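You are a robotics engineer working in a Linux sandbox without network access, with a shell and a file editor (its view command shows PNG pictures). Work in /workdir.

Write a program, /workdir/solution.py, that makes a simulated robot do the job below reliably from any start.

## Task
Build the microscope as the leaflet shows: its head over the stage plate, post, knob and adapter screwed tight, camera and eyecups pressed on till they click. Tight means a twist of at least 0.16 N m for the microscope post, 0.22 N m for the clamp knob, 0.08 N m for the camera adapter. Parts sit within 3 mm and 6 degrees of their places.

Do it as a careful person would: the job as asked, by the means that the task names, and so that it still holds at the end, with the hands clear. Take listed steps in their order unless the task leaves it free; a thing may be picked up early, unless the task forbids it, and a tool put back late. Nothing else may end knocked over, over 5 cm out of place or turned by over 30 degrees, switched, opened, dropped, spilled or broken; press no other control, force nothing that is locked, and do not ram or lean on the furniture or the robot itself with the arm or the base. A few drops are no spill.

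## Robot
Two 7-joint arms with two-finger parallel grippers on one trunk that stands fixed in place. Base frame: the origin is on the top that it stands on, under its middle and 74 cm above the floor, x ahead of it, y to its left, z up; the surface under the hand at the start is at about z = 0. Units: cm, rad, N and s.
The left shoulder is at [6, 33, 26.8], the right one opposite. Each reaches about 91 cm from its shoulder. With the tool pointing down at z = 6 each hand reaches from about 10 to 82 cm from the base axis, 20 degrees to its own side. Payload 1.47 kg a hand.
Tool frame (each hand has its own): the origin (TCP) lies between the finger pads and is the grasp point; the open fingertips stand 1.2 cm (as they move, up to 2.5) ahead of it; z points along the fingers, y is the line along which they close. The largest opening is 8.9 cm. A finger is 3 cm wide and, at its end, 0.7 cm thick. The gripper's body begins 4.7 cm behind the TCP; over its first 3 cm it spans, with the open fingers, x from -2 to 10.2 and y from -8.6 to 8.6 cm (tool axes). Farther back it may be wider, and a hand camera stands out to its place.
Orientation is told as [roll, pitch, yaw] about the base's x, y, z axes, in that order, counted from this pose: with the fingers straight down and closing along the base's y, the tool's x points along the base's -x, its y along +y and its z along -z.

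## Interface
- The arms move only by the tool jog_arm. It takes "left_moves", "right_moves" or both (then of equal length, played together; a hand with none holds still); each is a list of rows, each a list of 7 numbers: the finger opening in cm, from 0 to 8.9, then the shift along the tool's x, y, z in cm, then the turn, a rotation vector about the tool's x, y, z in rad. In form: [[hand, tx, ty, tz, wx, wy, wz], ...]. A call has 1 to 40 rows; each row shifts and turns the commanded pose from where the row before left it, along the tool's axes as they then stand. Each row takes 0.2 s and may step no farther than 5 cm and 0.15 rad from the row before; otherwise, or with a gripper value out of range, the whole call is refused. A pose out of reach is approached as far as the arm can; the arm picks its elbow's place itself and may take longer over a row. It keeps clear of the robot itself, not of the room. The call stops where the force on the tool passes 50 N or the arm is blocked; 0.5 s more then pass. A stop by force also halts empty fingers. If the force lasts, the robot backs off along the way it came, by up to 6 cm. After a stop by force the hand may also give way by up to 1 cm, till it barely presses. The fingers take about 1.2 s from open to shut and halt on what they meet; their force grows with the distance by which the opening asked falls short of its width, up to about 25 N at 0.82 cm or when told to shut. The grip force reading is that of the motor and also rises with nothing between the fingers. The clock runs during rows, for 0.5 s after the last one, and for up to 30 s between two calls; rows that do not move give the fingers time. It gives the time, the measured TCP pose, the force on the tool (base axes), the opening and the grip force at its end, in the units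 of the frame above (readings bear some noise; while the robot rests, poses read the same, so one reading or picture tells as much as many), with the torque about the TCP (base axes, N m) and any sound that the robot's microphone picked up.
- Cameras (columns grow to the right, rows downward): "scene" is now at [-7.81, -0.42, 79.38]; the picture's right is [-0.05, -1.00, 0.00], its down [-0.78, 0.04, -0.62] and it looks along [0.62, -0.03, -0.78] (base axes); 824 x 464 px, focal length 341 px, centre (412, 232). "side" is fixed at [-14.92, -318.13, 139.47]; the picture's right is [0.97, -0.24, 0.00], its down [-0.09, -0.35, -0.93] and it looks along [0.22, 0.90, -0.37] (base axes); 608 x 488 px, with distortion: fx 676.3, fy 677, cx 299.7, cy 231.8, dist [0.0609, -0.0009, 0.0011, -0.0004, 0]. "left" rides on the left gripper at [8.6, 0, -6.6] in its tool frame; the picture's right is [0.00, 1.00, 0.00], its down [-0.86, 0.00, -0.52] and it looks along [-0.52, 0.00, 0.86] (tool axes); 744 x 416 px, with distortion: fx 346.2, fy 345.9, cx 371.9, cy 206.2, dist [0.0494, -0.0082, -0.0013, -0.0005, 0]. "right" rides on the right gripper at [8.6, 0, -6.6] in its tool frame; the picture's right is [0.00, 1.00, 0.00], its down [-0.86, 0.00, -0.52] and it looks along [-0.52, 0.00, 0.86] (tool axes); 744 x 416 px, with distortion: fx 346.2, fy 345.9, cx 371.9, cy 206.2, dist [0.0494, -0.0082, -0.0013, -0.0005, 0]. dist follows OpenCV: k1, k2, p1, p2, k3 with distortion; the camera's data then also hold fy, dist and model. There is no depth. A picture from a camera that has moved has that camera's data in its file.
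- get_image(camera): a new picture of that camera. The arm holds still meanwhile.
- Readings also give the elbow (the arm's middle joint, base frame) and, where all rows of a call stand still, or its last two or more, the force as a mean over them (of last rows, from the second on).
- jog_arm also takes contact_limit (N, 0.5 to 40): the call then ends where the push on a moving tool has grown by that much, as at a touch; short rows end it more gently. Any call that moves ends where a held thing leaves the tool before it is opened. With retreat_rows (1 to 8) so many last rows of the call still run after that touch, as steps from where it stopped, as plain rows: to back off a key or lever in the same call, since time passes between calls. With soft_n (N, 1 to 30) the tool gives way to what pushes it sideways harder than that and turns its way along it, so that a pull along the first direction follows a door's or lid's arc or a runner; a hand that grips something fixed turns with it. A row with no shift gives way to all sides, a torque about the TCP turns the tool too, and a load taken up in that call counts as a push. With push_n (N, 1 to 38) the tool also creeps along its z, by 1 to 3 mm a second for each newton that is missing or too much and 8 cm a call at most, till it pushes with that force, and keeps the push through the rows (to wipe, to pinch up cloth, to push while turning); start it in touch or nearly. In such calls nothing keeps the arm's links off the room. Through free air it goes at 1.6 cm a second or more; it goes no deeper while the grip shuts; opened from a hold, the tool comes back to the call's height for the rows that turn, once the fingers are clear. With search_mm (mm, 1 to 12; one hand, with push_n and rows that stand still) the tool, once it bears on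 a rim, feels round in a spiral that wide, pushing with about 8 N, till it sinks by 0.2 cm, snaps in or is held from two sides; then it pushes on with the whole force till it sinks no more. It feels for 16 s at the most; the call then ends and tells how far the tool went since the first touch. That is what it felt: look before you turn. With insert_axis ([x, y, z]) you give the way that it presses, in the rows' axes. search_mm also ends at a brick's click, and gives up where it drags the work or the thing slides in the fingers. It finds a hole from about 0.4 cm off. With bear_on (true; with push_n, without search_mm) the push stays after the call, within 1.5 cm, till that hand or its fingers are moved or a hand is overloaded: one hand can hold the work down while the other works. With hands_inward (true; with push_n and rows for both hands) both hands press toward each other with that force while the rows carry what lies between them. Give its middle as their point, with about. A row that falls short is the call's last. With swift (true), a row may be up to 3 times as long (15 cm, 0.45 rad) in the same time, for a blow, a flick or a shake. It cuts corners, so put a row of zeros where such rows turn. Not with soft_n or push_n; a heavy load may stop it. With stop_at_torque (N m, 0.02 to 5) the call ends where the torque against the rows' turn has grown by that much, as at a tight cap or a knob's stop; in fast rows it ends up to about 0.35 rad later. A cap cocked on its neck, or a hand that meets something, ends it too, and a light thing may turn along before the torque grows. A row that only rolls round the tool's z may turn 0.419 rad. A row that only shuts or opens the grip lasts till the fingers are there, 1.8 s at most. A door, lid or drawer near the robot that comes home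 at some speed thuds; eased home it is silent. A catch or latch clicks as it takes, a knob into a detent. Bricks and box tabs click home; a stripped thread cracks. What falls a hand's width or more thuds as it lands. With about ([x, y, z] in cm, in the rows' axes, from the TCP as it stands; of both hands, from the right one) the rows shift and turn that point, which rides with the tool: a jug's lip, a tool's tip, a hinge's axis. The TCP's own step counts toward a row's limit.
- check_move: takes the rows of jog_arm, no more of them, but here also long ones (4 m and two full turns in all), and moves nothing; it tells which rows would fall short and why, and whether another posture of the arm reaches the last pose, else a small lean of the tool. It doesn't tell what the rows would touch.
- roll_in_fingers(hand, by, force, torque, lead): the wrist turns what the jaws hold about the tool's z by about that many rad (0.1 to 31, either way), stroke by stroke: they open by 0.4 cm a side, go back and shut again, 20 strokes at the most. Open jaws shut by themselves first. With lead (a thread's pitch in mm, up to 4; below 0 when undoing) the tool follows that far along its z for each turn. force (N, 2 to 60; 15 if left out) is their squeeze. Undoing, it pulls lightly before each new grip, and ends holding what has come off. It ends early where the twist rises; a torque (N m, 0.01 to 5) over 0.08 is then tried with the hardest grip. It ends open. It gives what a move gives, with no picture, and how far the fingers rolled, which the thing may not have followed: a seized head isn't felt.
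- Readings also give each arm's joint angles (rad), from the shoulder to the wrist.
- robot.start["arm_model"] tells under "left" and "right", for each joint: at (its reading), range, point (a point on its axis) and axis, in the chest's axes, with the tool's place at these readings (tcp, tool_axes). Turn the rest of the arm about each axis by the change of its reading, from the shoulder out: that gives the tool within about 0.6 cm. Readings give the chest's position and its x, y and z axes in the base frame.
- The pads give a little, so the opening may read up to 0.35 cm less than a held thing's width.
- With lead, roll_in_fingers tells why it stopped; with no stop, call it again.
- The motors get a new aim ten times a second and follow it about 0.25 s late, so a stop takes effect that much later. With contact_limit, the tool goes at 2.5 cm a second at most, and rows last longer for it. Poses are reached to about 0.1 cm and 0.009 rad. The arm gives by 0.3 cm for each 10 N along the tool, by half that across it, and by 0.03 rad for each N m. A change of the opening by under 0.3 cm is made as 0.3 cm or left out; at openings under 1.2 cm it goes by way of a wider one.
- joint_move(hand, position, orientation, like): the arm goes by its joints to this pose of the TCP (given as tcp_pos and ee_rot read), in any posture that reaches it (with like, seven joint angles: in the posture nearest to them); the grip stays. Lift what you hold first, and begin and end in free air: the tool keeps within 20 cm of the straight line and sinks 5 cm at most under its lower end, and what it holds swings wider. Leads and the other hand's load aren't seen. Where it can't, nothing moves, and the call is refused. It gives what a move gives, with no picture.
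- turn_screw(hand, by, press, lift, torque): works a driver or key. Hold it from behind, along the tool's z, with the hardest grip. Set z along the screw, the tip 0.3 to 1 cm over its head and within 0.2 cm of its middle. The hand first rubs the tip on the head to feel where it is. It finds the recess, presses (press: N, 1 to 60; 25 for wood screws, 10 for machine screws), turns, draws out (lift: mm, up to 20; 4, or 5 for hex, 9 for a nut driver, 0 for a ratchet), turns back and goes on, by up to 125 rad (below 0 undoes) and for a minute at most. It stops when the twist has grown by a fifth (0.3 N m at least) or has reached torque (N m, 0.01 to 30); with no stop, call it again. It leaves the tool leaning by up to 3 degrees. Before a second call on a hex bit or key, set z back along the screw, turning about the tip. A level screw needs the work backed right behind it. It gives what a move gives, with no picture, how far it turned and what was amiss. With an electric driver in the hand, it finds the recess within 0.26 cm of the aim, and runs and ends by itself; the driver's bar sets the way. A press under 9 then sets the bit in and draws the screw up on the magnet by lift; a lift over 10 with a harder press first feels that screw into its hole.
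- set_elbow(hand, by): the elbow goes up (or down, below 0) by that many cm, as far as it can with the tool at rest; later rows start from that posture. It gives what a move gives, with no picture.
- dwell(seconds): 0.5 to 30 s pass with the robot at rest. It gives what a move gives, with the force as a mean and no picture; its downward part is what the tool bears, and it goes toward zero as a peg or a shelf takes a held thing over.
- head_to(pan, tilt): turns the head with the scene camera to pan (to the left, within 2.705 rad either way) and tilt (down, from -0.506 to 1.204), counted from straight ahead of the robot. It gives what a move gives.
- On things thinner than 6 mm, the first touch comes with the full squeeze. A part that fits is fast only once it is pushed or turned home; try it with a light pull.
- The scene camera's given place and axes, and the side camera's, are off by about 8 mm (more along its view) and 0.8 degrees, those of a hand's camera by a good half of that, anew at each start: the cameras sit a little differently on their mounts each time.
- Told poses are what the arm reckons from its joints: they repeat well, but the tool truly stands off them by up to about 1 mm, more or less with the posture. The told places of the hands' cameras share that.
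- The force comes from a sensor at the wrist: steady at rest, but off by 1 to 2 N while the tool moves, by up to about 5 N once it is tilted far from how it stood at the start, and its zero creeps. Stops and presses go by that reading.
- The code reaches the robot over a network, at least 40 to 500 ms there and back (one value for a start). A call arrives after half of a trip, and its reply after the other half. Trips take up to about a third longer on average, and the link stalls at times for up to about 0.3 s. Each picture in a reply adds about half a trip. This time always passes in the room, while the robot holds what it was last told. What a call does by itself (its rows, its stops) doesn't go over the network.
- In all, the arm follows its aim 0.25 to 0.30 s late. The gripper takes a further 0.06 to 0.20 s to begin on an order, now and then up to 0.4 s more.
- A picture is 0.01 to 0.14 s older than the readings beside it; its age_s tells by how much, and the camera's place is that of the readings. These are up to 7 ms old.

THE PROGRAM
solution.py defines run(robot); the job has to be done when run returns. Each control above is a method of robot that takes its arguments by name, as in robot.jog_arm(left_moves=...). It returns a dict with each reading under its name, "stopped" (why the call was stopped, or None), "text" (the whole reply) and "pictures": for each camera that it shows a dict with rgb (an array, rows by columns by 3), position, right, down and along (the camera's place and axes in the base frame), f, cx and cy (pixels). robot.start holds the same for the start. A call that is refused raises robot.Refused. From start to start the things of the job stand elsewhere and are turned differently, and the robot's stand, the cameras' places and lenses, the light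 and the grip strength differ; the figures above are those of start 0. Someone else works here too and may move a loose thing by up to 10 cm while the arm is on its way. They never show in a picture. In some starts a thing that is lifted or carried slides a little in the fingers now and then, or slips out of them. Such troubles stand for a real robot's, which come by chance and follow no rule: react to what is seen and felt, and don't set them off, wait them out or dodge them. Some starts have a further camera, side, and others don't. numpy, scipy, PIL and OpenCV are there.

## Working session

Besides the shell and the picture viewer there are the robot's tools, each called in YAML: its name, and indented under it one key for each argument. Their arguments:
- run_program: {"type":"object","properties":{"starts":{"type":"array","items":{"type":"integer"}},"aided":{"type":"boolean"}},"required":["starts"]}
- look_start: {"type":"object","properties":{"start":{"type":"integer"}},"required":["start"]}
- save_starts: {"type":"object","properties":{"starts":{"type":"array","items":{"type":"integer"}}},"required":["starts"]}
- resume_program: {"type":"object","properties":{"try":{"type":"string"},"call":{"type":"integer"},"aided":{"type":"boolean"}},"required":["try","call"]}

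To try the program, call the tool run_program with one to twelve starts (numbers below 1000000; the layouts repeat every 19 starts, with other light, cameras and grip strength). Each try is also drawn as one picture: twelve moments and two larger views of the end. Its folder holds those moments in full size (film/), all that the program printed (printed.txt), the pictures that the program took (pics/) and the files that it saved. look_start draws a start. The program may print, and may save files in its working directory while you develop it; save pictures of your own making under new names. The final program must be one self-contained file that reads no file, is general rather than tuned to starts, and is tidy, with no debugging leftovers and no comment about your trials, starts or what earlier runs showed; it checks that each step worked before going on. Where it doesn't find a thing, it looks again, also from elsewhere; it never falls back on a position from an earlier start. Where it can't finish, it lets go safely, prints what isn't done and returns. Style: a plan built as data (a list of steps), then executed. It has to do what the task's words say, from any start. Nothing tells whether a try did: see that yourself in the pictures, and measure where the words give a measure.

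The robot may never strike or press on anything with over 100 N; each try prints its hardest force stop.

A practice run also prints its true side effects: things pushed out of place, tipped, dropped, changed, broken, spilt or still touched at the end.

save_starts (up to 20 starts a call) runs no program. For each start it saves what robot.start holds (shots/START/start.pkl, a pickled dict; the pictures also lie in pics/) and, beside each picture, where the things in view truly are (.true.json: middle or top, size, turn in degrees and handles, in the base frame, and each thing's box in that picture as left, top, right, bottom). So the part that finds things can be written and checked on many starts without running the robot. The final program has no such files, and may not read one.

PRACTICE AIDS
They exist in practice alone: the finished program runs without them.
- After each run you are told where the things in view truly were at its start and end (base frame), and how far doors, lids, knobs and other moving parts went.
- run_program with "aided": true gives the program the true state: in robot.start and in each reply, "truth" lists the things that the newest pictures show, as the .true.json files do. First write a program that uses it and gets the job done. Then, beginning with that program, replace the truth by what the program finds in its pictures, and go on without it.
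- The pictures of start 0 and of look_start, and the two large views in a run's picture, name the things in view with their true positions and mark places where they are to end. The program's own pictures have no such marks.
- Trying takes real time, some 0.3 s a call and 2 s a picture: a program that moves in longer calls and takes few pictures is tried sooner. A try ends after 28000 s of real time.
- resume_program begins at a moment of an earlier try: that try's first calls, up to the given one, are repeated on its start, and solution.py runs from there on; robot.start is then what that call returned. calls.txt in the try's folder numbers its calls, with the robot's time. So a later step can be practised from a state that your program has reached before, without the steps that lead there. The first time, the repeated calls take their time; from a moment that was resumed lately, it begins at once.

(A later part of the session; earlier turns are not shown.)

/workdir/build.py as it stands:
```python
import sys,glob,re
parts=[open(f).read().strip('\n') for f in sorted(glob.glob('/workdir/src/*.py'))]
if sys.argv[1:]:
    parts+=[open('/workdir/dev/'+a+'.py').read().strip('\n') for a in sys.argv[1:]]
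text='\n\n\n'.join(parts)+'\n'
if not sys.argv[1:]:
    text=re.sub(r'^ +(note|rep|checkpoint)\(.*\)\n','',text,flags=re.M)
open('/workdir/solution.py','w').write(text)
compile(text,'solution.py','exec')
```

run_program:
  starts: [154,156,157,158,167,182]

```text
start 154: the program ran to its end; ended at 1587 s after 695 calls; force stops 0; side effects: none; picture: runs/054_start154/film.png
truly, at the start (base frame, cm): stage plate middle [63.6, 40.8, 0.4], turned -37.0 degrees; spot lamp middle [68.2, -22.1, 0.8], turned 145.0 degrees; spot lamp middle [66.4, -12.6, 1.4], turned 153.0 degrees; spacer sleeve middle [61.5, -13.5, 6.2], turned 90.0 degrees; focus arm middle [45.9, -13.5, 3.7], turned 90.0 degrees; microscope head middle [44.0, -25.3, 6.6], turned -17.0 degrees; eyepiece middle [41.5, 21.5, 3.2], turned 90.0 degrees; eyepiece middle [48.0, 21.5, 3.2], turned 90.0 degrees; microscope post middle [51.3, 15.2, 2.4], turned 90.0 degrees; clamp knob middle [42.2, 37.4, 1.0], turned -158.0 degrees; eyecup middle [54.7, 21.5, 1.5], turned 90.0 degrees; eyecup middle [62.5, 21.0, 1.5], turned 121.0 degrees; camera adapter middle [59.6, 28.2, 2.6], turned 67.0 degrees; microscope camera middle [43.3, 27.9, 2.6], turned -70.0 degrees; microscope base middle [51.5, 2.0, 2.2], turned 90.0 degrees; work tray middle [51.5, 2.0, 1.1], turned 90.0 degrees
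truly, at the end (base frame, cm): stage plate middle [51.9, 2.0, 2.7], turned -8.0 degrees; spot lamp middle [51.9, 6.9, 6.1], turned -90.0 degrees; spot lamp middle [52.0, -3.0, 6.1], turned 90.0 degrees; spacer sleeve middle [43.5, 1.9, 7.8], turned 119.0 degrees; focus arm middle [48.4, 1.9, 16.3], turned 90.0 degrees; microscope head middle [54.1, 2.0, 17.0], turned 92.0 degrees; eyepiece middle [59.3, -1.0, 22.3], turned 178.0 degrees; eyepiece middle [59.1, 5.2, 22.3], turned 160.0 degrees; microscope post middle [43.5, 1.9, 11.4], turned -106.0 degrees; clamp knob middle [43.5, 1.9, 20.2], turned -176.0 degrees; eyecup middle [61.1, -0.9, 24.2], turned 104.0 degrees; eyecup middle [61.0, 5.3, 24.2], turned 120.0 degrees; camera adapter middle [51.9, 1.9, 21.8], turned 98.0 degrees; microscope camera middle [51.9, 1.9, 24.8], turned -40.0 degrees
truly, parts that move: postal box right front ear turns from 90 (shut) to 0 (open) degrees: -0 at the start, -0 to -0 on the way, -0 at the end; postal box inner wall turns from 90 (shut) to 0 (open) degrees: 0 at the start, 0 to 0 on the way, 0 at the end
Setback with the right lamp: the right hand finds no way with the lamp.
The microscope is built.

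start 156: the program ran to its end; ended at 1589 s after 724 calls; force stops 0; side effects: none; picture: runs/054_start156/film.png
truly, at the start (base frame, cm): stage plate middle [45.2, 32.5, 1.1], turned 130.0 degrees; spot lamp middle [56.4, -23.5, 1.5], turned -53.0 degrees; spot lamp middle [65.9, -3.7, 1.5], turned -39.0 degrees; spacer sleeve middle [60.6, -13.8, 6.2], turned 102.0 degrees; focus arm middle [45.9, -13.5, 3.7], turned 90.0 degrees; microscope head middle [45.2, -24.2, 6.6], turned 90.0 degrees; eyepiece middle [41.5, 21.5, 3.2], turned 90.0 degrees; eyepiece middle [48.0, 21.5, 3.2], turned 90.0 degrees; microscope post middle [51.3, 15.1, 2.4], turned 90.0 degrees; clamp knob middle [67.1, 22.1, 1.4], turned 10.0 degrees; eyecup middle [54.7, 21.5, 1.5], turned 90.0 degrees; eyecup middle [61.5, 21.5, 1.5], turned 90.0 degrees; camera adapter middle [68.8, 13.1, 1.9], turned -106.0 degrees; microscope camera middle [53.1, 35.4, 2.3], turned -84.0 degrees; microscope leaflet middle [20.7, 3.4, 13.3], turned 82.0 degrees; microscope base middle [51.5, 2.0, 2.2], turned 90.0 degrees
truly, at the end (base frame, cm): stage plate middle [52.0, 2.0, 2.7], turned 100.0 degrees; spot lamp middle [52.0, -3.0, 6.1], turned 90.0 degrees; spot lamp middle [52.0, 6.9, 6.1], turned -90.0 degrees; spacer sleeve middle [43.6, 2.0, 7.8], turned 131.0 degrees; focus arm middle [48.5, 2.0, 16.3], turned 90.0 degrees; microscope head middle [54.2, 2.0, 17.0], turned 90.0 degrees; eyepiece middle [59.3, -1.1, 22.4], turned 178.0 degrees; eyepiece middle [59.3, 5.1, 22.4], turned 157.0 degrees; microscope post middle [43.6, 2.0, 11.4], turned 146.0 degrees; clamp knob middle [43.6, 2.0, 20.2], turned -83.0 degrees; eyecup middle [61.2, -1.1, 24.2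], turned 114.0 degrees; eyecup middle [61.2, 5.1, 24.2], turned 90.0 degrees; camera adapter middle [52.0, 2.0, 21.8], turned -122.0 degrees; microscope camera middle [52.0, 2.0, 24.8], turned -146.0 degrees
Setback with the right lamp: the fingers missed the lamp.
The microscope is built.

start 157: the program ran to its end; ended at 1794 s after 816 calls; force stops 0; side effects: none; picture: runs/054_start157/film.png
truly, at the start (base frame, cm): stage plate middle [39.9, 20.4, 1.1], turned -103.0 degrees; spot lamp middle [62.9, -23.4, 1.5], turned 15.0 degrees; spot lamp middle [67.0, -29.9, 1.2], turned 105.0 degrees; spacer sleeve middle [57.8, -22.1, 6.2], turned -29.0 degrees; focus arm middle [45.9, -23.5, 3.7], turned 90.0 degrees; microscope head middle [39.1, -37.5, 6.6], turned -87.0 degrees; eyepiece middle [39.7, 12.3, 3.2], turned 140.0 degrees; eyepiece middle [48.0, 11.5, 3.2], turned 90.0 degrees; microscope post middle [51.3, 5.1, 2.4], turned 90.0 degrees; clamp knob middle [51.5, 31.1, 1.0], turned -125.0 degrees; eyecup middle [54.7, 11.5, 1.5], turned 90.0 degrees; eyecup middle [61.5, 11.5, 1.5], turned 90.0 degrees; camera adapter middle [68.8, -7.0, 1.9], turned 100.0 degrees; microscope camera middle [60.1, 25.0, 2.4], turned -21.0 degrees; microscope leaflet middle [23.2, 0.3, 13.3], turned 89.0 degrees; microscope base middle [51.5, -8.0, 2.2], turned 90.0 degrees
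truly, at the end (base frame, cm): stage plate middle [52.0, -8.0, 2.7], turned -133.0 degrees; spot lamp middle [52.0, -12.9, 6.1], turned 90.0 degrees; spot lamp middle [52.0, -3.0, 6.1], turned -90.0 degrees; spacer sleeve middle [43.6, -7.9, 7.8], turned 0.0 degrees; focus arm middle [48.5, -7.9, 16.3], turned 90.0 degrees; microscope head middle [54.2, -8.0, 17.0], turned 89.0 degrees; eyepiece middle [59.2, -11.1, 22.3], turned 8.0 degrees; eyepiece middle [59.3, -4.9, 22.3], turned 36.0 degrees; microscope post middle [43.6, -8.0, 11.4], turned 88.0 degrees; clamp knob middle [43.6, -8.0, 20.2], turned -128.0 degrees; eyecup middle [61.1, -11.2, 24.2], turned 114.0 degrees; eyecup middle [61.2, -5.0, 24.2], turned 85.0 degrees; camera adapter middle [51.9, -7.9, 21.8], turned 84.0 degrees; microscope camera middle [51.9, -7.9, 24.8], turned -170.0 degrees
Setback with the left lamp: the lamp has slipped.
Setback with the left lamp: the right hand finds no way with the lamp.
Setback with the left lamp: the right hand finds no way with the lamp.
The microscope is built.

start 158: the program ran to its end; ended at 1549 s after 692 calls; force stops 0; side effects: none; picture: runs/054_start158/film.png
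truly, at the start (base frame, cm): stage plate middle [36.4, 35.7, 0.8], turned -66.0 degrees; spot lamp middle [65.3, -16.3, 1.5], turned -21.0 degrees; spot lamp middle [66.6, 3.8, 1.3], turned -59.0 degrees; spacer sleeve middle [61.5, -13.5, 6.2], turned 90.0 degrees; focus arm middle [45.9, -13.5, 3.7], turned 90.0 degrees; microscope head middle [50.4, -25.9, 6.6], turned -18.0 degrees; eyepiece middle [41.5, 21.5, 3.2], turned 90.0 degrees; eyepiece middle [48.0, 21.5, 3.2], turned 90.0 degrees; microscope post middle [51.3, 15.1, 2.4], turned 90.0 degrees; clamp knob middle [65.4, 38.6, 1.0], turned -1.0 degrees; eyecup middle [54.5, 22.8, 1.5], turned -133.0 degrees; eyecup middle [61.5, 21.5, 1.5], turned 90.0 degrees; camera adapter middle [69.7, 24.8, 1.9], turned 149.0 degrees; microscope camera middle [53.0, 33.2, 2.6], turned -1.0 degrees; microscope base middle [51.5, 2.0, 2.2], turned 90.0 degrees; work tray middle [51.5, 2.0, 1.1], turned 90.0 degrees
truly, at the end (base frame, cm): stage plate middle [51.9, 1.8, 2.7], turned -56.0 degrees; spot lamp middle [51.8, -3.2, 6.1], turned 89.0 degrees; spot lamp middle [52.0, 6.7, 6.1], turned -91.0 degrees; spacer sleeve middle [43.5, 1.9, 7.8], turned 28.0 degrees; focus arm middle [48.3, 1.9, 16.3], turned 89.0 degrees; microscope head middle [54.1, 1.8, 17.0], turned 89.0 degrees; eyepiece middle [59.1, -1.4, 22.4], turned -55.0 degrees; eyepiece middle [59.2, 4.8, 22.3], turned 140.0 degrees; microscope post middle [43.5, 1.9, 11.4], turned -120.0 degrees; clamp knob middle [43.5, 1.9, 20.2], turned -80.0 degrees; eyecup middle [61.0, -1.4, 24.2], turned -106.0 degrees; eyecup middle [61.1, 4.8, 24.2], turned 89.0 degrees; camera adapter middle [51.8, 1.9, 21.8], turned 103.0 degrees; microscope camera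 middle [51.8, 1.8, 24.8], turned -33.0 degrees
Setback with the head: the head has slipped.
Setback with the right eyepiece: the eyepiece is not where it was.
The microscope is built.

start 167: the program ran to its end; ended at 1938 s after 775 calls; force stops 0; side effects: none; picture: runs/054_start167/film.png
truly, at the start (base frame, cm): stage plate middle [24.8, 35.3, 0.4], turned -130.0 degrees; spot lamp middle [65.4, -6.8, 0.8], turned -157.0 degrees; spot lamp middle [28.3, -25.5, 0.8], turned -26.0 degrees; spacer sleeve middle [52.0, -13.5, 6.2], turned -1.0 degrees; focus arm middle [40.9, -13.5, 3.7], turned 90.0 degrees; microscope head middle [40.2, -24.2, 6.6], turned 90.0 degrees; eyepiece middle [36.5, 21.5, 3.2], turned 90.0 degrees; eyepiece middle [43.0, 21.5, 3.2], turned 90.0 degrees; microscope post middle [46.3, 15.1, 2.4], turned 90.0 degrees; clamp knob middle [38.7, 36.6, 1.0], turned 136.0 degrees; eyecup middle [49.7, 21.5, 1.5], turned 90.0 degrees; eyecup middle [56.5, 21.5, 1.5], turned 90.0 degrees; camera adapter middle [62.0, 27.1, 2.4], turned -56.0 degrees; microscope camera middle [64.1, 17.6, 1.9], turned -9.0 degrees; microscope leaflet middle [19.0, 6.7, 13.3], turned 90.0 degrees; microscope base middle [46.5, 2.0, 2.2], turned 90.0 degrees
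truly, at the end (base frame, cm): stage plate middle [47.0, 2.0, 2.7], turned -130.0 degrees; spot lamp middle [47.0, 6.9, 6.1], turned -90.0 degrees; spot lamp middle [47.0, -3.0, 6.1], turned 90.0 degrees; spacer sleeve middle [38.7, 2.0, 7.8], turned 44.0 degrees; focus arm middle [43.5, 2.0, 16.3], turned 90.0 degrees; microscope head middle [49.1, 1.9, 17.0], turned 89.0 degrees; eyepiece middle [54.2, -1.2, 22.3], turned -140.0 degrees; eyepiece middle [54.3, 5.0, 22.3], turned 43.0 degrees; microscope post middle [38.6, 2.0, 11.4], turned -4.0 degrees; clamp knob middle [38.6, 2.0, 20.2], turned 146.0 degrees; eyecup middle [56.1, -1.3, 24.2], turned 115.0 degrees; eyecup middle [56.2, 4.9, 24.2], turned 90.0 degrees; camera adapter middle [46.9, 1.9, 21.8], turned -162.0 degrees; microscope camera middle [46.9, 1.9, 24.8], turned -38.0 degrees
Setback with the stage plate: the right hand finds no way with the stage plate.
Setback with the camera adapter: the adapter has slipped.
The microscope is built.

start 182: the program ran to its end; ended at 1610 s after 783 calls; force stops 0; side effects: none; picture: runs/054_start182/film.png
truly, at the start (base frame, cm): stage plate middle [32.5, 24.2, 0.4], turned -92.0 degrees; spot lamp middle [66.2, -12.0, 1.3], turned -138.0 degrees; spot lamp middle [67.5, -16.1, 1.4], turned -159.0 degrees; spacer sleeve middle [57.8, -11.1, 6.2], turned -18.0 degrees; focus arm middle [45.9, -13.5, 3.7], turned 90.0 degrees; microscope head middle [45.5, -25.4, 6.6], turned 174.0 degrees; eyepiece middle [41.5, 21.5, 3.2], turned 90.0 degrees; eyepiece middle [48.0, 21.5, 3.2], turned 90.0 degrees; microscope post middle [51.3, 15.2, 2.4], turned 90.0 degrees; clamp knob middle [61.3, 34.7, 1.5], turned 13.0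 degrees; eyecup middle [54.7, 21.5, 1.5], turned 90.0 degrees; eyecup middle [60.5, 20.1, 1.5], turned -88.0 degrees; camera adapter middle [66.9, 12.1, 2.4], turned -60.0 degrees; microscope camera middle [50.0, 35.6, 2.3], turned -63.0 degrees; microscope leaflet middle [19.9, -3.5, 13.3], turned 79.0 degrees; microscope base middle [51.5, 2.0, 2.2], turned 90.0 degrees
truly, at the end (base frame, cm): stage plate middle [52.1, 2.0, 2.7], turned -122.0 degrees; spot lamp middle [52.1, 6.9, 6.1], turned -90.0 degrees; spot lamp middle [52.1, -3.0, 6.1], turned 90.0 degrees; spacer sleeve middle [43.7, 2.0, 7.8], turned 27.0 degrees; focus arm middle [48.5, 2.1, 16.3], turned 91.0 degrees; microscope head middle [54.2, 2.1, 17.0], turned 89.0 degrees; eyepiece middle [59.4, 5.1, 22.3], turned -54.0 degrees; eyepiece middle [59.3, -1.1, 22.3], turned 173.0 degrees; microscope post middle [43.7, 2.0, 11.4], turned -118.0 degrees; clamp knob middle [43.7, 2.0, 20.2], turned -156.0 degrees; eyecup middle [61.3, 5.0, 24.2], turned 89.0 degrees; eyecup middle [61.2, -1.1, 24.2], turned -112.0 degrees; camera adapter middle [52.0, 2.2, 21.8], turned 50.0 degrees; microscope camera middle [52.0, 2.2, 24.8], turned -134.0 degrees
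Setback with the right lamp: the right lamp does not go in.
The microscope is built.
```

View /workdir/runs/054_start157/film.png

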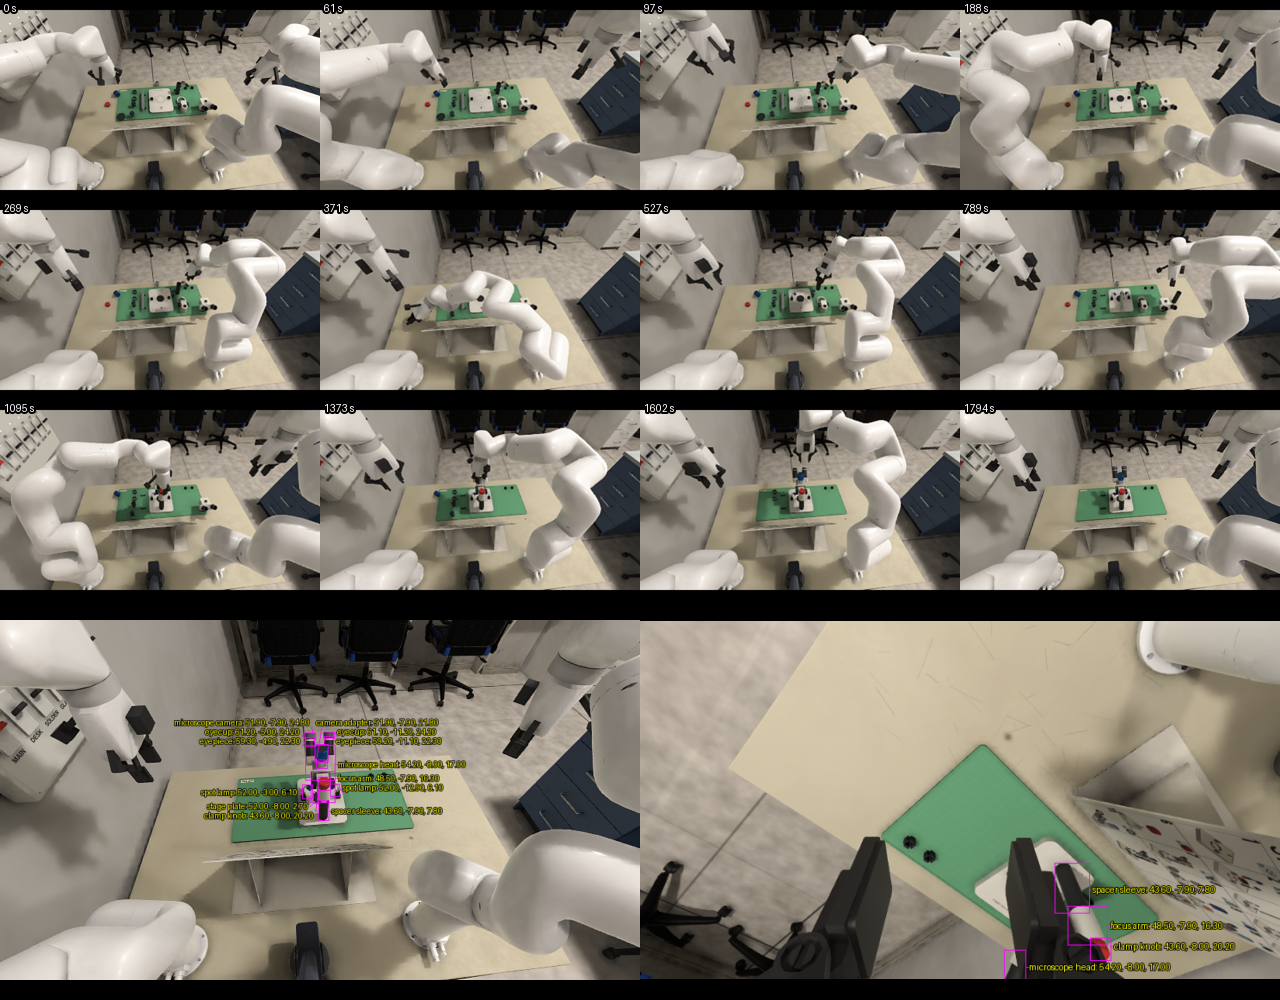

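```bash
cd /workdir; head -c 1500 runs/054_start157/calls.txt; grep -n "ARM_ROOM" src/*.py
```

```text
1 1.6 s joint_move
2 3.0 s joint_move
3 5.3 s joint_move
4 36.6 s joint_move
5 38.0 s joint_move
6 39.6 s joint_move
7 40.6 s joint_move
8 44.0 s joint_move
9 46.6 s joint_move
10 49.2 s joint_move
11 49.3 s get_image
12 52.0 s joint_move
13 52.2 s get_image
14 54.3 s joint_move
15 56.3 s joint_move
16 56.5 s get_image
17 58.5 s joint_move
18 58.6 s get_image
19 60.7 s joint_move
20 62.6 s joint_move
21 62.8 s get_image
22 65.5 s joint_move
23 65.7 s get_image
24 68.6 s joint_move
25 71.2 s joint_move
26 74.0 s joint_move
27 74.2 s get_image
28 76.1 s joint_move
29 78.4 s joint_move
30 80.6 s joint_move
31 80.8 s get_image
32 84.4 s joint_move
33 84.5 s get_image
34 86.7 s joint_move
35 88.7 s joint_move
36 88.8 s get_image
37 91.7 s joint_move
38 91.8 s get_image
39 94.7 s joint_move
40 96.7 s joint_move
41 96.9 s get_image
42 99.5 s joint_move
43 99.7 s get_image
44 101.9 s joint_move
45 102.0 s get_image
46 127.5 s joint_move
47 129.0 s joint_move
48 130.7 s joint_move
49 132.1 s joint_move
50 132.3 s get_image
51 134.6 s joint_move
52 136.6 s joint_move
53 136.7 s get_image
54 138.8 s jog_arm
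55 140.2 s joint_move
56 140.4 s get_image
57 142.8 s jog_arm
58 144.9 s jog_arm
59 145.1 s get_image
60 147.3 s jog_arm
61 149.9 s jog_arm
62 150.1 s get_image
63 151.8 s joint_move
64 154.0 s joint_move
65 155.5 s joint_move
66 155.7 s get_image
67 158.5 s jog_arm
68 158.6 s get_image
69 160.3 s jog_arm
70 161.8 s jog_arm
71 163.1 s jog_arm
72 171.1 s jog_arm
73 173.2 s jog_arm
74 src/d_arms.py:6:ARM_ROOM = 1.0
src/e_bench.py:77:        return np.minimum(room, own) - ARM_ROOM
```

run_program:
  starts: [159,160,164,165,166,169]

```text
start 159: the program ran to its end; ended at 1399 s after 639 calls; force stops 0; side effects: none; picture: runs/055_start159/film.png
truly, at the start (base frame, cm): stage plate middle [47.3, 37.9, 0.4], turned -98.0 degrees; spot lamp middle [63.4, -21.3, 1.5], turned 102.0 degrees; spot lamp middle [69.4, -1.5, 0.8], turned -135.0 degrees; spacer sleeve middle [62.7, -10.9, 6.2], turned -154.0 degrees; focus arm middle [45.9, -13.5, 3.7], turned 90.0 degrees; microscope head middle [41.2, -27.5, 6.6], turned 158.0 degrees; eyepiece middle [41.5, 21.5, 3.2], turned 90.0 degrees; eyepiece middle [48.0, 21.5, 3.2], turned 90.0 degrees; microscope post middle [51.3, 15.1, 2.4], turned 90.0 degrees; clamp knob middle [57.2, 35.0, 1.4], turned -129.0 degrees; eyecup middle [54.7, 21.5, 1.5], turned 90.0 degrees; eyecup middle [63.0, 20.5, 1.5], turned -145.0 degrees; camera adapter middle [69.4, 14.4, 1.9], turned 167.0 degrees; microscope camera middle [67.5, 33.2, 2.3], turned -13.0 degrees; microscope base middle [51.5, 2.0, 2.2], turned 90.0 degrees; work tray middle [51.5, 2.0, 1.1], turned 90.0 degrees
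truly, at the end (base frame, cm): stage plate middle [52.0, 2.0, 2.7], turned -69.0 degrees; spot lamp middle [52.0, -3.0, 6.1], turned 90.0 degrees; spot lamp middle [52.0, 6.9, 6.1], turned -90.0 degrees; spacer sleeve middle [43.5, 2.0, 7.8], turned -123.0 degrees; focus arm middle [48.4, 2.0, 16.3], turned 90.0 degrees; microscope head middle [54.1, 2.0, 17.0], turned 91.0 degrees; eyepiece middle [59.2, 5.2, 22.4], turned -55.0 degrees; eyepiece middle [59.3, -1.0, 22.3], turned 103.0 degrees; microscope post middle [43.6, 2.0, 11.4], turned -180.0 degrees; clamp knob middle [43.6, 2.0, 20.2], turned 59.0 degrees; eyecup middle [61.2, -1.0, 24.2], turned 104.0 degrees; eyecup middle [61.1, 5.2, 24.2], turned -143.0 degrees; camera adapter middle [51.9, 2.0, 21.8], turned 137.0 degrees; microscope camera middle [51.9, 2.0, 24.8], turned -63.0 degrees
The microscope is built.

start 160: the program ran to its end; ended at 1578 s after 693 calls; force stops 0; side effects: none; picture: runs/055_start160/film.png
truly, at the start (base frame, cm): stage plate middle [52.1, 19.9, 1.1], turned -20.0 degrees; spot lamp middle [59.9, -34.3, 1.5], turned -35.0 degrees; spot lamp middle [70.0, -37.5, 0.8], turned 152.0 degrees; spacer sleeve middle [58.3, -21.7, 6.2], turned 92.0 degrees; focus arm middle [45.9, -23.5, 3.7], turned 90.0 degrees; microscope head middle [42.5, -39.9, 6.6], turned 5.0 degrees; eyepiece middle [42.7, 10.2, 3.2], turned -34.0 degrees; eyepiece middle [48.0, 11.5, 3.2], turned 90.0 degrees; microscope post middle [51.3, 5.1, 2.4], turned 90.0 degrees; clamp knob middle [44.4, 25.7, 1.3], turned 175.0 degrees; eyecup middle [54.7, 11.5, 1.5], turned 90.0 degrees; eyecup middle [61.5, 11.5, 1.5], turned 90.0 degrees; camera adapter middle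 [65.9, -9.4, 2.6], turned 90.0 degrees; microscope camera middle [65.9, 20.9, 2.6], turned 25.0 degrees; microscope leaflet middle [21.3, -6.0, 13.3], turned 93.0 degrees; microscope base middle [51.5, -8.0, 2.2], turned 90.0 degrees
truly, at the end (base frame, cm): stage plate middle [52.1, -8.0, 2.7], turned -51.0 degrees; spot lamp middle [52.1, -3.1, 6.1], turned -90.0 degrees; spot lamp middle [52.0, -13.0, 6.1], turned 90.0 degrees; spacer sleeve middle [43.7, -8.0, 7.8], turned 75.0 degrees; focus arm middle [48.5, -8.1, 16.3], turned 90.0 degrees; microscope head middle [54.2, -8.1, 17.0], turned 90.0 degrees; eyepiece middle [59.4, -11.1, 22.4], turned -92.0 degrees; eyepiece middle [59.3, -4.9, 22.3], turned 98.0 degrees; microscope post middle [43.6, -8.1, 11.4], turned -20.0 degrees; clamp knob middle [43.7, -8.1, 20.2], turned 27.0 degrees; eyecup middle [61.2, -4.9, 24.2], turned 86.0 degrees; eyecup middle [61.4, -11.1, 24.2], turned 116.0 degrees; camera adapter middle [52.0, -8.1, 21.8], turned 15.0 degrees; microscope camera middle [52.0, -8.1, 24.8], turned 128.0 degrees
The microscope is built.

start 164: the program ran to its end; ended at 1975 s after 789 calls; force stops 0; side effects: none; picture: runs/055_start164/film.png
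truly, at the start (base frame, cm): stage plate middle [50.8, 30.7, 0.8], turned 73.0 degrees; spot lamp middle [53.1, -29.0, 1.5], turned -57.0 degrees; spot lamp middle [67.5, -32.7, 1.4], turned -123.0 degrees; spacer sleeve middle [57.8, -16.8, 6.2], turned -39.0 degrees; focus arm middle [45.9, -18.5, 3.7], turned 90.0 degrees; microscope head middle [39.2, -32.6, 6.6], turned 151.0 degrees; eyepiece middle [41.5, 16.5, 3.2], turned 90.0 degrees; eyepiece middle [48.0, 16.5, 3.2], turned 90.0 degrees; microscope post middle [51.3, 10.1, 2.4], turned 90.0 degrees; clamp knob middle [55.2, 23.5, 1.7], turned 73.0 degrees; eyecup middle [54.7, 16.5, 1.5], turned 90.0 degrees; eyecup middle [61.5, 16.5, 1.5], turned 90.0 degrees; camera adapter middle [37.8, 22.9, 2.6], turned 51.0 degrees; microscope camera middle [69.9, 22.6, 1.9], turned -156.0 degrees; microscope leaflet middle [20.1, -0.4, 13.3], turned 80.0 degrees; microscope base middle [51.5, -3.0, 2.2], turned 90.0 degrees
truly, at the end (base frame, cm): stage plate middle [51.9, -3.0, 2.7], turned -45.0 degrees; spot lamp middle [51.9, -7.9, 6.1], turned 90.0 degrees; spot lamp middle [52.0, 2.0, 6.1], turned -90.0 degrees; spacer sleeve middle [43.5, -2.9, 7.8], turned -9.0 degrees; focus arm middle [48.4, -3.0, 16.3], turned 90.0 degrees; microscope head middle [54.1, -2.9, 17.0], turned 91.0 degrees; eyepiece middle [59.2, -6.0, 22.3], turned 55.0 degrees; eyepiece middle [59.1, 0.2, 22.3], turned 157.0 degrees; clamp knob middle [43.6, -3.0, 20.2], turned 49.0 degrees; eyecup middle [61.0, 0.3, 24.2], turned 97.0 degrees; eyecup middle [61.1, -6.0, 24.2], turned 70.0 degrees; camera adapter middle [51.9, -3.0, 21.8], turned 36.0 degrees; microscope camera middle [51.9, -3.0, 24.8], turned 176.0 degrees
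The microscope is built.

start 165: the program ran to its end; ended at 1739 s after 775 calls; force stops 0; side effects: none; picture: runs/055_start165/film.png
truly, at the start (base frame, cm): stage plate middle [37.9, 24.4, 1.0], turned 114.0 degrees; spot lamp middle [57.6, -34.5, 1.5], turned -174.0 degrees; spot lamp middle [67.6, -6.9, 0.8], turned 144.0 degrees; spacer sleeve middle [57.7, -23.8, 6.2], turned -125.0 degrees; focus arm middle [45.9, -23.5, 3.7], turned 90.0 degrees; microscope head middle [47.1, -36.5, 6.6], turned 90.0 degrees; eyepiece middle [42.4, 11.9, 3.2], turned 35.0 degrees; eyepiece middle [48.0, 11.5, 3.2], turned 90.0 degrees; microscope post middle [51.3, 5.2, 2.4], turned 90.0 degrees; clamp knob middle [50.8, 28.7, 1.0], turned 145.0 degrees; eyecup middle [54.7, 11.5, 1.5], turned 90.0 degrees; eyecup middle [61.5, 11.5, 1.5], turned 90.0 degrees; camera adapter middle [68.9, 16.0, 1.9], turned -141.0 degrees; microscope camera middle [61.0, 23.8, 2.6], turned 111.0 degrees; microscope base middle [51.5, -8.0, 2.2], turned 90.0 degrees; work tray middle [51.5, -8.0, 1.1], turned 90.0 degrees
truly, at the end (base frame, cm): stage plate middle [51.9, -8.0, 2.7], turned -6.0 degrees; spot lamp middle [51.9, -12.9, 6.1], turned 90.0 degrees; spot lamp middle [51.9, -3.0, 6.1], turned -90.0 degrees; spacer sleeve middle [43.5, -7.9, 7.8], turned -80.0 degrees; focus arm middle [48.4, -7.9, 16.3], turned 91.0 degrees; microscope head middle [54.1, -7.9, 17.0], turned 90.0 degrees; eyepiece middle [59.2, -11.0, 22.3], turned 62.0 degrees; eyepiece middle [59.2, -4.8, 22.3], turned 99.0 degrees; microscope post middle [43.5, -8.0, 11.4], turned 87.0 degrees; clamp knob middle [43.5, -8.0, 20.2], turned 145.0 degrees; eyecup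 middle [61.1, -11.0, 24.2], turned 91.0 degrees; eyecup middle [61.1, -4.8, 24.2], turned 87.0 degrees; camera adapter middle [51.8, -7.9, 21.8], turned -126.0 degrees; microscope camera middle [51.8, -7.9, 24.8], turned 161.0 degrees
Setback with the left lamp: the fingers missed the lamp.
Setback with the left lamp: the fingers missed the lamp.
Setback with the right lamp: the fingers missed the lamp.
Setback with the right lamp: the fingers missed the lamp.
The microscope is built.

start 166: the program ran to its end; ended at 1562 s after 765 calls; force stops 0; side effects: none; picture: runs/055_start166/film.png
truly, at the start (base frame, cm): stage plate middle [39.4, 33.7, 1.1], turned -28.0 degrees; spot lamp middle [37.4, -26.1, 1.5], turned 141.0 degrees; spot lamp middle [71.2, 7.9, 0.9], turned 133.0 degrees; spacer sleeve middle [59.2, -11.5, 6.2], turned -170.0 degrees; focus arm middle [45.9, -13.5, 3.7], turned 90.0 degrees; microscope head middle [47.1, -30.3, 6.6], turned 37.0 degrees; eyepiece middle [41.5, 21.5, 3.2], turned 90.0 degrees; eyepiece middle [48.0, 21.5, 3.2], turned 90.0 degrees; microscope post middle [51.2, 15.2, 2.4], turned 90.0 degrees; clamp knob middle [68.3, 20.3, 1.0], turned 106.0 degrees; eyecup middle [54.4, 20.1, 1.5], turned -172.0 degrees; eyecup middle [61.5, 21.5, 1.5], turned 90.0 degrees; camera adapter middle [54.3, 40.8, 1.9], turned -60.0 degrees; microscope camera middle [68.6, 29.5, 1.9], turned -161.0 degrees; microscope leaflet middle [20.3, 2.7, 13.3], turned 79.0 degrees; microscope base middle [51.5, 2.0, 2.2], turned 90.0 degrees
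truly, at the end (base frame, cm): stage plate middle [52.0, 2.0, 2.7], turned 135.0 degrees; spot lamp middle [52.0, 7.0, 6.1], turned -90.0 degrees; spot lamp middle [52.0, -3.0, 6.1], turned 90.0 degrees; spacer sleeve middle [43.6, 2.0, 7.8], turned -140.0 degrees; focus arm middle [48.5, 2.0, 16.3], turned 89.0 degrees; microscope head middle [54.2, 1.9, 17.0], turned 90.0 degrees; eyepiece middle [59.3, 5.0, 22.3], turned 130.0 degrees; eyepiece middle [59.4, -1.1, 22.4], turned 178.0 degrees; microscope post middle [43.6, 2.0, 11.4], turned 106.0 degrees; clamp knob middle [43.6, 2.0, 20.2], turned 35.0 degrees; eyecup middle [61.3, -1.1, 24.2], turned -109.0 degrees; eyecup middle [61.2, 5.0, 24.2], turned 91.0 degrees; camera adapter middle [51.9, 1.9, 21.8], turned -75.0 degrees; microscope camera middle [51.9, 1.9, 24.8], turned 173.0 degrees
Setback with the stage plate: the stage plate has slipped.
Setback with the stage plate: the stage plate has slipped.
The microscope is built.

start 169: the program ran to its end; ended at 1538 s after 713 calls; force stops 0; side effects: none; picture: runs/055_start169/film.png
truly, at the start (base frame, cm): stage plate middle [48.2, 22.7, 1.1], turned 168.0 degrees; spot lamp middle [69.3, -26.7, 1.1], turned 94.0 degrees; spot lamp middle [59.1, -31.8, 1.5], turned 175.0 degrees; spacer sleeve middle [55.8, -23.5, 6.2], turned 1.0 degrees; focus arm middle [45.9, -23.5, 3.7], turned 90.0 degrees; microscope head middle [39.7, -39.7, 6.6], turned 52.0 degrees; eyepiece middle [41.5, 11.5, 3.2], turned 90.0 degrees; eyepiece middle [48.0, 11.5, 3.2], turned 90.0 degrees; microscope post middle [51.3, 5.1, 2.4], turned 90.0 degrees; clamp knob middle [69.9, -7.6, 1.0], turned 166.0 degrees; eyecup middle [54.0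, 10.9, 1.5], turned 99.0 degrees; eyecup middle [61.5, 11.5, 1.5], turned 90.0 degrees; camera adapter middle [54.9, 21.8, 2.6], turned -84.0 degrees; microscope camera middle [64.5, 19.9, 2.6], turned -22.0 degrees; microscope base middle [51.5, -8.0, 2.2], turned 90.0 degrees; work tray middle [51.5, -8.0, 1.1], turned 90.0 degrees
truly, at the end (base frame, cm): stage plate middle [52.0, -8.0, 2.7], turned 138.0 degrees; spot lamp middle [52.0, -3.0, 6.1], turned -90.0 degrees; spot lamp middle [52.0, -13.0, 6.1], turned 90.0 degrees; spacer sleeve middle [43.6, -8.0, 7.8], turned 45.0 degrees; focus arm middle [48.4, -8.0, 16.3], turned 90.0 degrees; microscope head middle [54.1, -8.0, 17.0], turned 90.0 degrees; eyepiece middle [59.2, -11.1, 22.4], turned 107.0 degrees; eyepiece middle [59.3, -4.9, 22.3], turned 100.0 degrees; microscope post middle [43.6, -8.0, 11.4], turned 73.0 degrees; clamp knob middle [43.6, -8.0, 20.2], turned -38.0 degrees; eyecup middle [61.1, -11.1, 24.2], turned 66.0 degrees; eyecup middle [61.1, -4.9, 24.2], turned 80.0 degrees; camera adapter middle [51.9, -8.0, 21.8], turned -69.0 degrees; microscope camera middle [51.9, -8.0, 24.8], turned -172.0 degrees
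The microscope is built.
```

View /workdir/runs/055_start164/film.png

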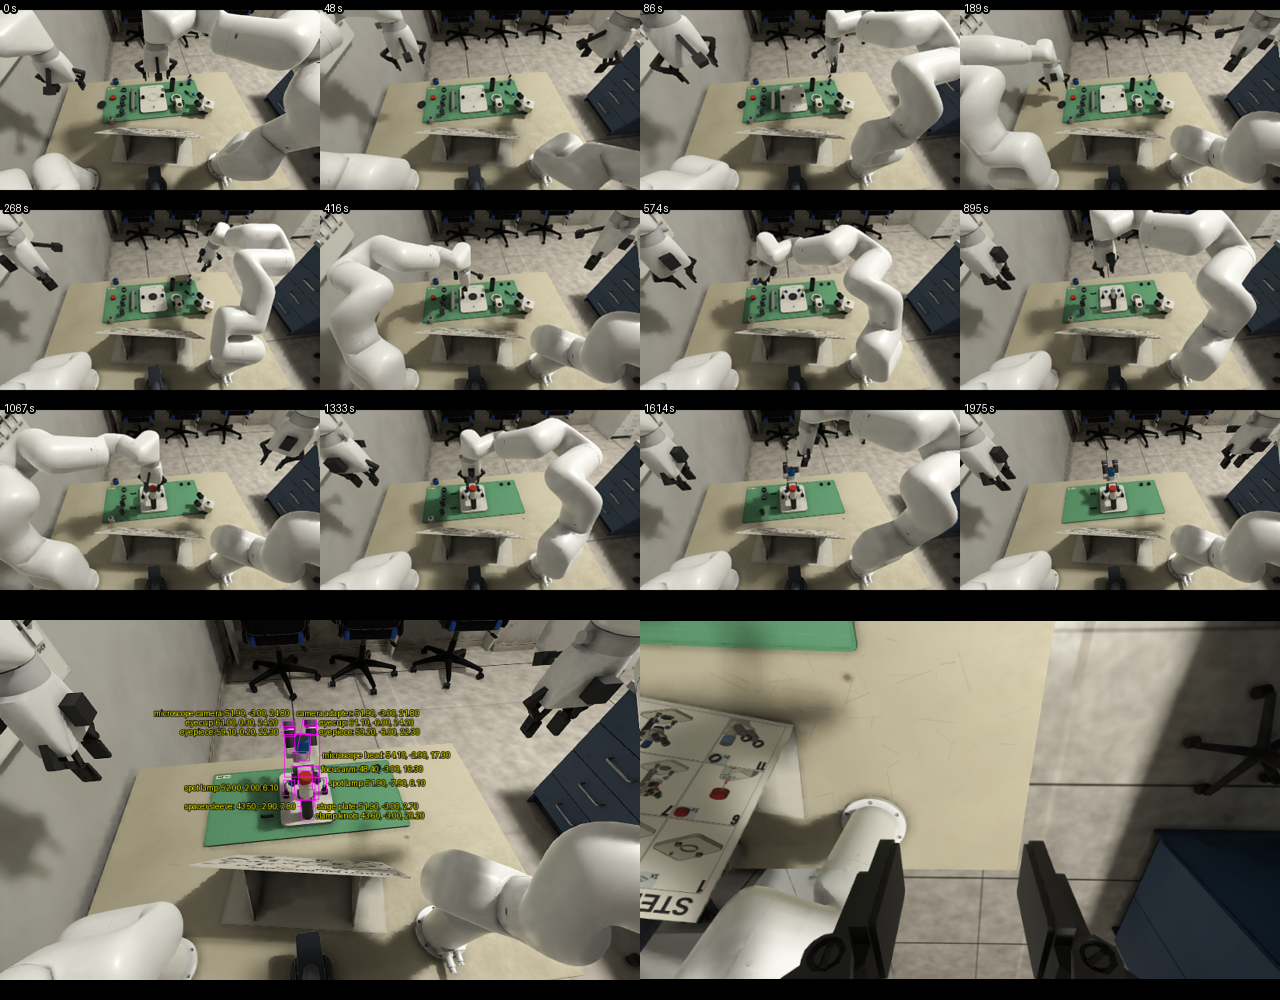

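```bash
cd /workdir; python3 build.py rec
```

```text
(no output)
```

run_program:
  starts: [165,166,157,154]
  aided: true

```text
start 165: the program ran to its end; ended at 1691 s after 745 calls; force stops 0; side effects: none; picture: runs/056_start165/film.png
truly, at the start (base frame, cm): stage plate middle [37.9, 24.4, 1.0], turned 114.0 degrees; spot lamp middle [57.6, -34.5, 1.5], turned -174.0 degrees; spot lamp middle [67.6, -6.9, 0.8], turned 144.0 degrees; spacer sleeve middle [57.7, -23.8, 6.2], turned -125.0 degrees; focus arm middle [45.9, -23.5, 3.7], turned 90.0 degrees; microscope head middle [47.1, -36.5, 6.6], turned 90.0 degrees; eyepiece middle [42.4, 11.9, 3.2], turned 35.0 degrees; eyepiece middle [48.0, 11.5, 3.2], turned 90.0 degrees; microscope post middle [51.3, 5.2, 2.4], turned 90.0 degrees; clamp knob middle [50.8, 28.7, 1.0], turned 145.0 degrees; eyecup middle [54.7, 11.5, 1.5], turned 90.0 degrees; eyecup middle [61.5, 11.5, 1.5], turned 90.0 degrees; camera adapter middle [68.9, 16.0, 1.9], turned -141.0 degrees; microscope camera middle [61.0, 23.8, 2.6], turned 111.0 degrees; microscope base middle [51.5, -8.0, 2.2], turned 90.0 degrees; work tray middle [51.5, -8.0, 1.1], turned 90.0 degrees
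truly, at the end (base frame, cm): stage plate middle [52.1, -7.9, 2.7], turned -1.0 degrees; spot lamp middle [52.0, -12.9, 6.1], turned 90.0 degrees; spot lamp middle [52.1, -3.0, 6.1], turned -90.0 degrees; spacer sleeve middle [43.7, -8.0, 7.8], turned -141.0 degrees; focus arm middle [48.5, -8.0, 16.3], turned 90.0 degrees; microscope head middle [54.2, -8.0, 17.0], turned 90.0 degrees; eyepiece middle [59.3, -11.1, 22.3], turned 73.0 degrees; eyepiece middle [59.3, -4.9, 22.3], turned 104.0 degrees; microscope post middle [43.7, -7.9, 11.4], turned 71.0 degrees; clamp knob middle [43.7, -7.9, 20.2], turned 145.0 degrees; eyecup middle [61.2, -11.1, 24.2], turned 115.0 degrees; eyecup middle [61.2, -4.9, 24.2], turned 88.0 degrees; camera adapter middle [52.0, -8.0, 21.8], turned -141.0 degrees; microscope camera middle [52.0, -8.0, 24.8], turned 96.0 degrees
Setback with the left lamp: the fingers missed the lamp.
Setback with the left lamp: the fingers missed the lamp.
Setback with the left lamp: the fingers missed the lamp.
Setback with the left lamp: the fingers missed the lamp.
Setback with the right lamp: the fingers missed the lamp.
The microscope is built.
cpu 232

start 166: the program ran to its end; ended at 1512 s after 727 calls; force stops 0; side effects: none; picture: runs/056_start166/film.png
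truly, at the start (base frame, cm): stage plate middle [39.4, 33.7, 1.1], turned -28.0 degrees; spot lamp middle [37.4, -26.1, 1.5], turned 141.0 degrees; spot lamp middle [71.2, 7.9, 0.9], turned 133.0 degrees; spacer sleeve middle [59.2, -11.5, 6.2], turned -170.0 degrees; focus arm middle [45.9, -13.5, 3.7], turned 90.0 degrees; microscope head middle [47.1, -30.3, 6.6], turned 37.0 degrees; eyepiece middle [41.5, 21.5, 3.2], turned 90.0 degrees; eyepiece middle [48.0, 21.5, 3.2], turned 90.0 degrees; microscope post middle [51.2, 15.2, 2.4], turned 90.0 degrees; clamp knob middle [68.3, 20.3, 1.0], turned 106.0 degrees; eyecup middle [54.4, 20.1, 1.5], turned -172.0 degrees; eyecup middle [61.5, 21.5, 1.5], turned 90.0 degrees; camera adapter middle [54.3, 40.8, 1.9], turned -60.0 degrees; microscope camera middle [68.6, 29.5, 1.9], turned -161.0 degrees; microscope leaflet middle [20.3, 2.7, 13.3], turned 79.0 degrees; microscope base middle [51.5, 2.0, 2.2], turned 90.0 degrees
truly, at the end (base frame, cm): stage plate middle [51.9, 2.0, 2.7], turned -167.0 degrees; spot lamp middle [52.0, 6.9, 6.1], turned -90.0 degrees; spot lamp middle [52.0, -3.0, 6.1], turned 90.0 degrees; spacer sleeve middle [43.6, 2.0, 7.8], turned -141.0 degrees; focus arm middle [48.5, 2.0, 16.3], turned 90.0 degrees; microscope head middle [54.2, 2.0, 17.0], turned 89.0 degrees; eyepiece middle [59.3, -1.2, 22.3], turned -160.0 degrees; eyepiece middle [59.4, 5.0, 22.3], turned 144.0 degrees; microscope post middle [43.6, 2.0, 11.4], turned 118.0 degrees; clamp knob middle [43.6, 2.0, 20.2], turned 36.0 degrees; eyecup middle [61.2, -1.2, 24.2], turned -110.0 degrees; eyecup middle [61.2, 5.0, 24.2], turned 90.0 degrees; camera adapter middle [52.0, 2.0, 21.8], turned -123.0 degrees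; microscope camera middle [52.0, 2.0, 24.8], turned 169.0 degrees
Setback with the stage plate: the stage plate has slipped.
The microscope is built.
cpu 217

start 157: the program ran to its end; ended at 1540 s after 763 calls; force stops 2, the hardest at 50 N; side effects: none; picture: runs/056_start157/film.png
truly, at the start (base frame, cm): stage plate middle [39.9, 20.4, 1.1], turned -103.0 degrees; spot lamp middle [62.9, -23.4, 1.5], turned 15.0 degrees; spot lamp middle [67.0, -29.9, 1.2], turned 105.0 degrees; spacer sleeve middle [57.8, -22.1, 6.2], turned -29.0 degrees; focus arm middle [45.9, -23.5, 3.7], turned 90.0 degrees; microscope head middle [39.1, -37.5, 6.6], turned -87.0 degrees; eyepiece middle [39.7, 12.3, 3.2], turned 140.0 degrees; eyepiece middle [48.0, 11.5, 3.2], turned 90.0 degrees; microscope post middle [51.3, 5.1, 2.4], turned 90.0 degrees; clamp knob middle [51.5, 31.1, 1.0], turned -125.0 degrees; eyecup middle [54.7, 11.5, 1.5], turned 90.0 degrees; eyecup middle [61.5, 11.5, 1.5], turned 90.0 degrees; camera adapter middle [68.8, -7.0, 1.9], turned 100.0 degrees; microscope camera middle [60.1, 25.0, 2.4], turned -21.0 degrees; microscope leaflet middle [23.2, 0.3, 13.3], turned 89.0 degrees; microscope base middle [51.5, -8.0, 2.2], turned 90.0 degrees
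truly, at the end (base frame, cm): stage plate middle [51.0, -8.8, 2.7], turned -127.0 degrees; spot lamp middle [49.1, -2.6, 6.1], turned -175.0 degrees; spot lamp middle [58.5, -31.6, 1.6], turned 64.0 degrees; spacer sleeve middle [57.7, -22.2, 6.2], turned -29.0 degrees; focus arm middle [45.8, -23.6, 3.7], turned 90.0 degrees; microscope head middle [39.0, -37.6, 6.6], turned -87.0 degrees; eyepiece middle [39.6, 12.2, 3.2], turned 140.0 degrees; eyepiece middle [47.9, 11.4, 3.2], turned 90.0 degrees; microscope post middle [51.1, 5.1, 2.4], turned 90.0 degrees; clamp knob middle [51.5, 31.1, 1.0], turned -125.0 degrees; eyecup middle [54.6, 11.4, 1.5], turned 90.0 degrees; eyecup middle [61.4, 11.4, 1.5], turned 90.0 degrees; camera adapter middle [68.8, -7.0, 1.9], turned 100.0 degrees; microscope camera middle [59.7, 24.6, 2.7], turned -30.0 degrees
Setback with the left lamp: the lamp has slipped.
Setback with the left lamp: the lamp is not to be found.
Setback with the left lamp: the left lamp does not go in.
Setback with the left lamp: the left lamp does not go in.
Setback with the left lamp: the left lamp does not go in.
Setback with the left lamp: the left lamp does not go in.
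Setback with the left lamp: the left lamp does not go in.
Setback with the left lamp: the left lamp does not go in.
Setback with the left lamp: the left lamp does not go in.
Setback with the left lamp: the left lamp does not go in.
Setback with the left lamp: the left lamp does not go in.
Setback with the left lamp: the lamp has slipped.
Setback with the left lamp: the fingers missed the lamp.
Setback with the left lamp: the lamp has slipped.
Given up on the left lamp: the lamp has slipped.
Not done: left lamp, right lamp, post, sleeve, focus arm, clamp knob, focus arm over the stage, head, camera adapter, camera, left eyepiece, right eyepiece, head straight, left eyecup, right eyecup, head straight at the end.
cpu 262

start 154: the program ran to its end; ended at 1759 s after 790 calls; force stops 0; side effects: none; picture: runs/056_start154/film.png
truly, at the start (base frame, cm): stage plate middle [63.6, 40.8, 0.4], turned -37.0 degrees; spot lamp middle [68.2, -22.1, 0.8], turned 145.0 degrees; spot lamp middle [66.4, -12.6, 1.4], turned 153.0 degrees; spacer sleeve middle [61.5, -13.5, 6.2], turned 90.0 degrees; focus arm middle [45.9, -13.5, 3.7], turned 90.0 degrees; microscope head middle [44.0, -25.3, 6.6], turned -17.0 degrees; eyepiece middle [41.5, 21.5, 3.2], turned 90.0 degrees; eyepiece middle [48.0, 21.5, 3.2], turned 90.0 degrees; microscope post middle [51.3, 15.2, 2.4], turned 90.0 degrees; clamp knob middle [42.2, 37.4, 1.0], turned -158.0 degrees; eyecup middle [54.7, 21.5, 1.5], turned 90.0 degrees; eyecup middle [62.5, 21.0, 1.5], turned 121.0 degrees; camera adapter middle [59.6, 28.2, 2.6], turned 67.0 degrees; microscope camera middle [43.3, 27.9, 2.6], turned -70.0 degrees; microscope base middle [51.5, 2.0, 2.2], turned 90.0 degrees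; work tray middle [51.5, 2.0, 1.1], turned 90.0 degrees
truly, at the end (base frame, cm): stage plate middle [52.0, 1.9, 2.7], turned -8.0 degrees; spot lamp middle [52.0, 6.9, 6.1], turned -90.0 degrees; spot lamp middle [52.0, -3.0, 6.1], turned 90.0 degrees; spacer sleeve middle [43.6, 1.9, 7.8], turned 136.0 degrees; focus arm middle [48.4, 1.6, 16.3], turned 87.0 degrees; microscope head middle [54.2, 1.5, 17.0], turned 91.0 degrees; eyepiece middle [59.3, -1.5, 22.4], turned -173.0 degrees; eyepiece middle [59.2, 4.7, 22.4], turned 175.0 degrees; microscope post middle [43.6, 1.9, 11.4], turned -138.0 degrees; clamp knob middle [43.6, 1.9, 20.2], turned 170.0 degrees; eyecup middle [61.2, -1.5, 24.2], turned 104.0 degrees; eyecup middle [61.1, 4.7, 24.2], turned 125.0 degrees; camera adapter middle [51.9, 1.5, 21.8], turned 8.0 degrees; microscope camera middle [51.9, 1.5, 24.8], turned -25.0 degrees
truly, parts that move: postal box right front ear turns from 90 (shut) to 0 (open) degrees: -0 at the start, -0 to -0 on the way, -0 at the end; postal box inner wall turns from 90 (shut) to 0 (open) degrees: 0 at the start, 0 to 0 on the way, 0 at the end; postal box front wall turns from 90 (shut) to 0 (open) degrees: -0 at the start, -0 to -0 on the way, -0 at the end
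Setback with the focus arm: it does not sit right.
Given up on the head straight: the head does not come straight.
Given up on the head straight at the end: the head does not come straight.
Not done: head straight, head straight at the end.
cpu 199
```

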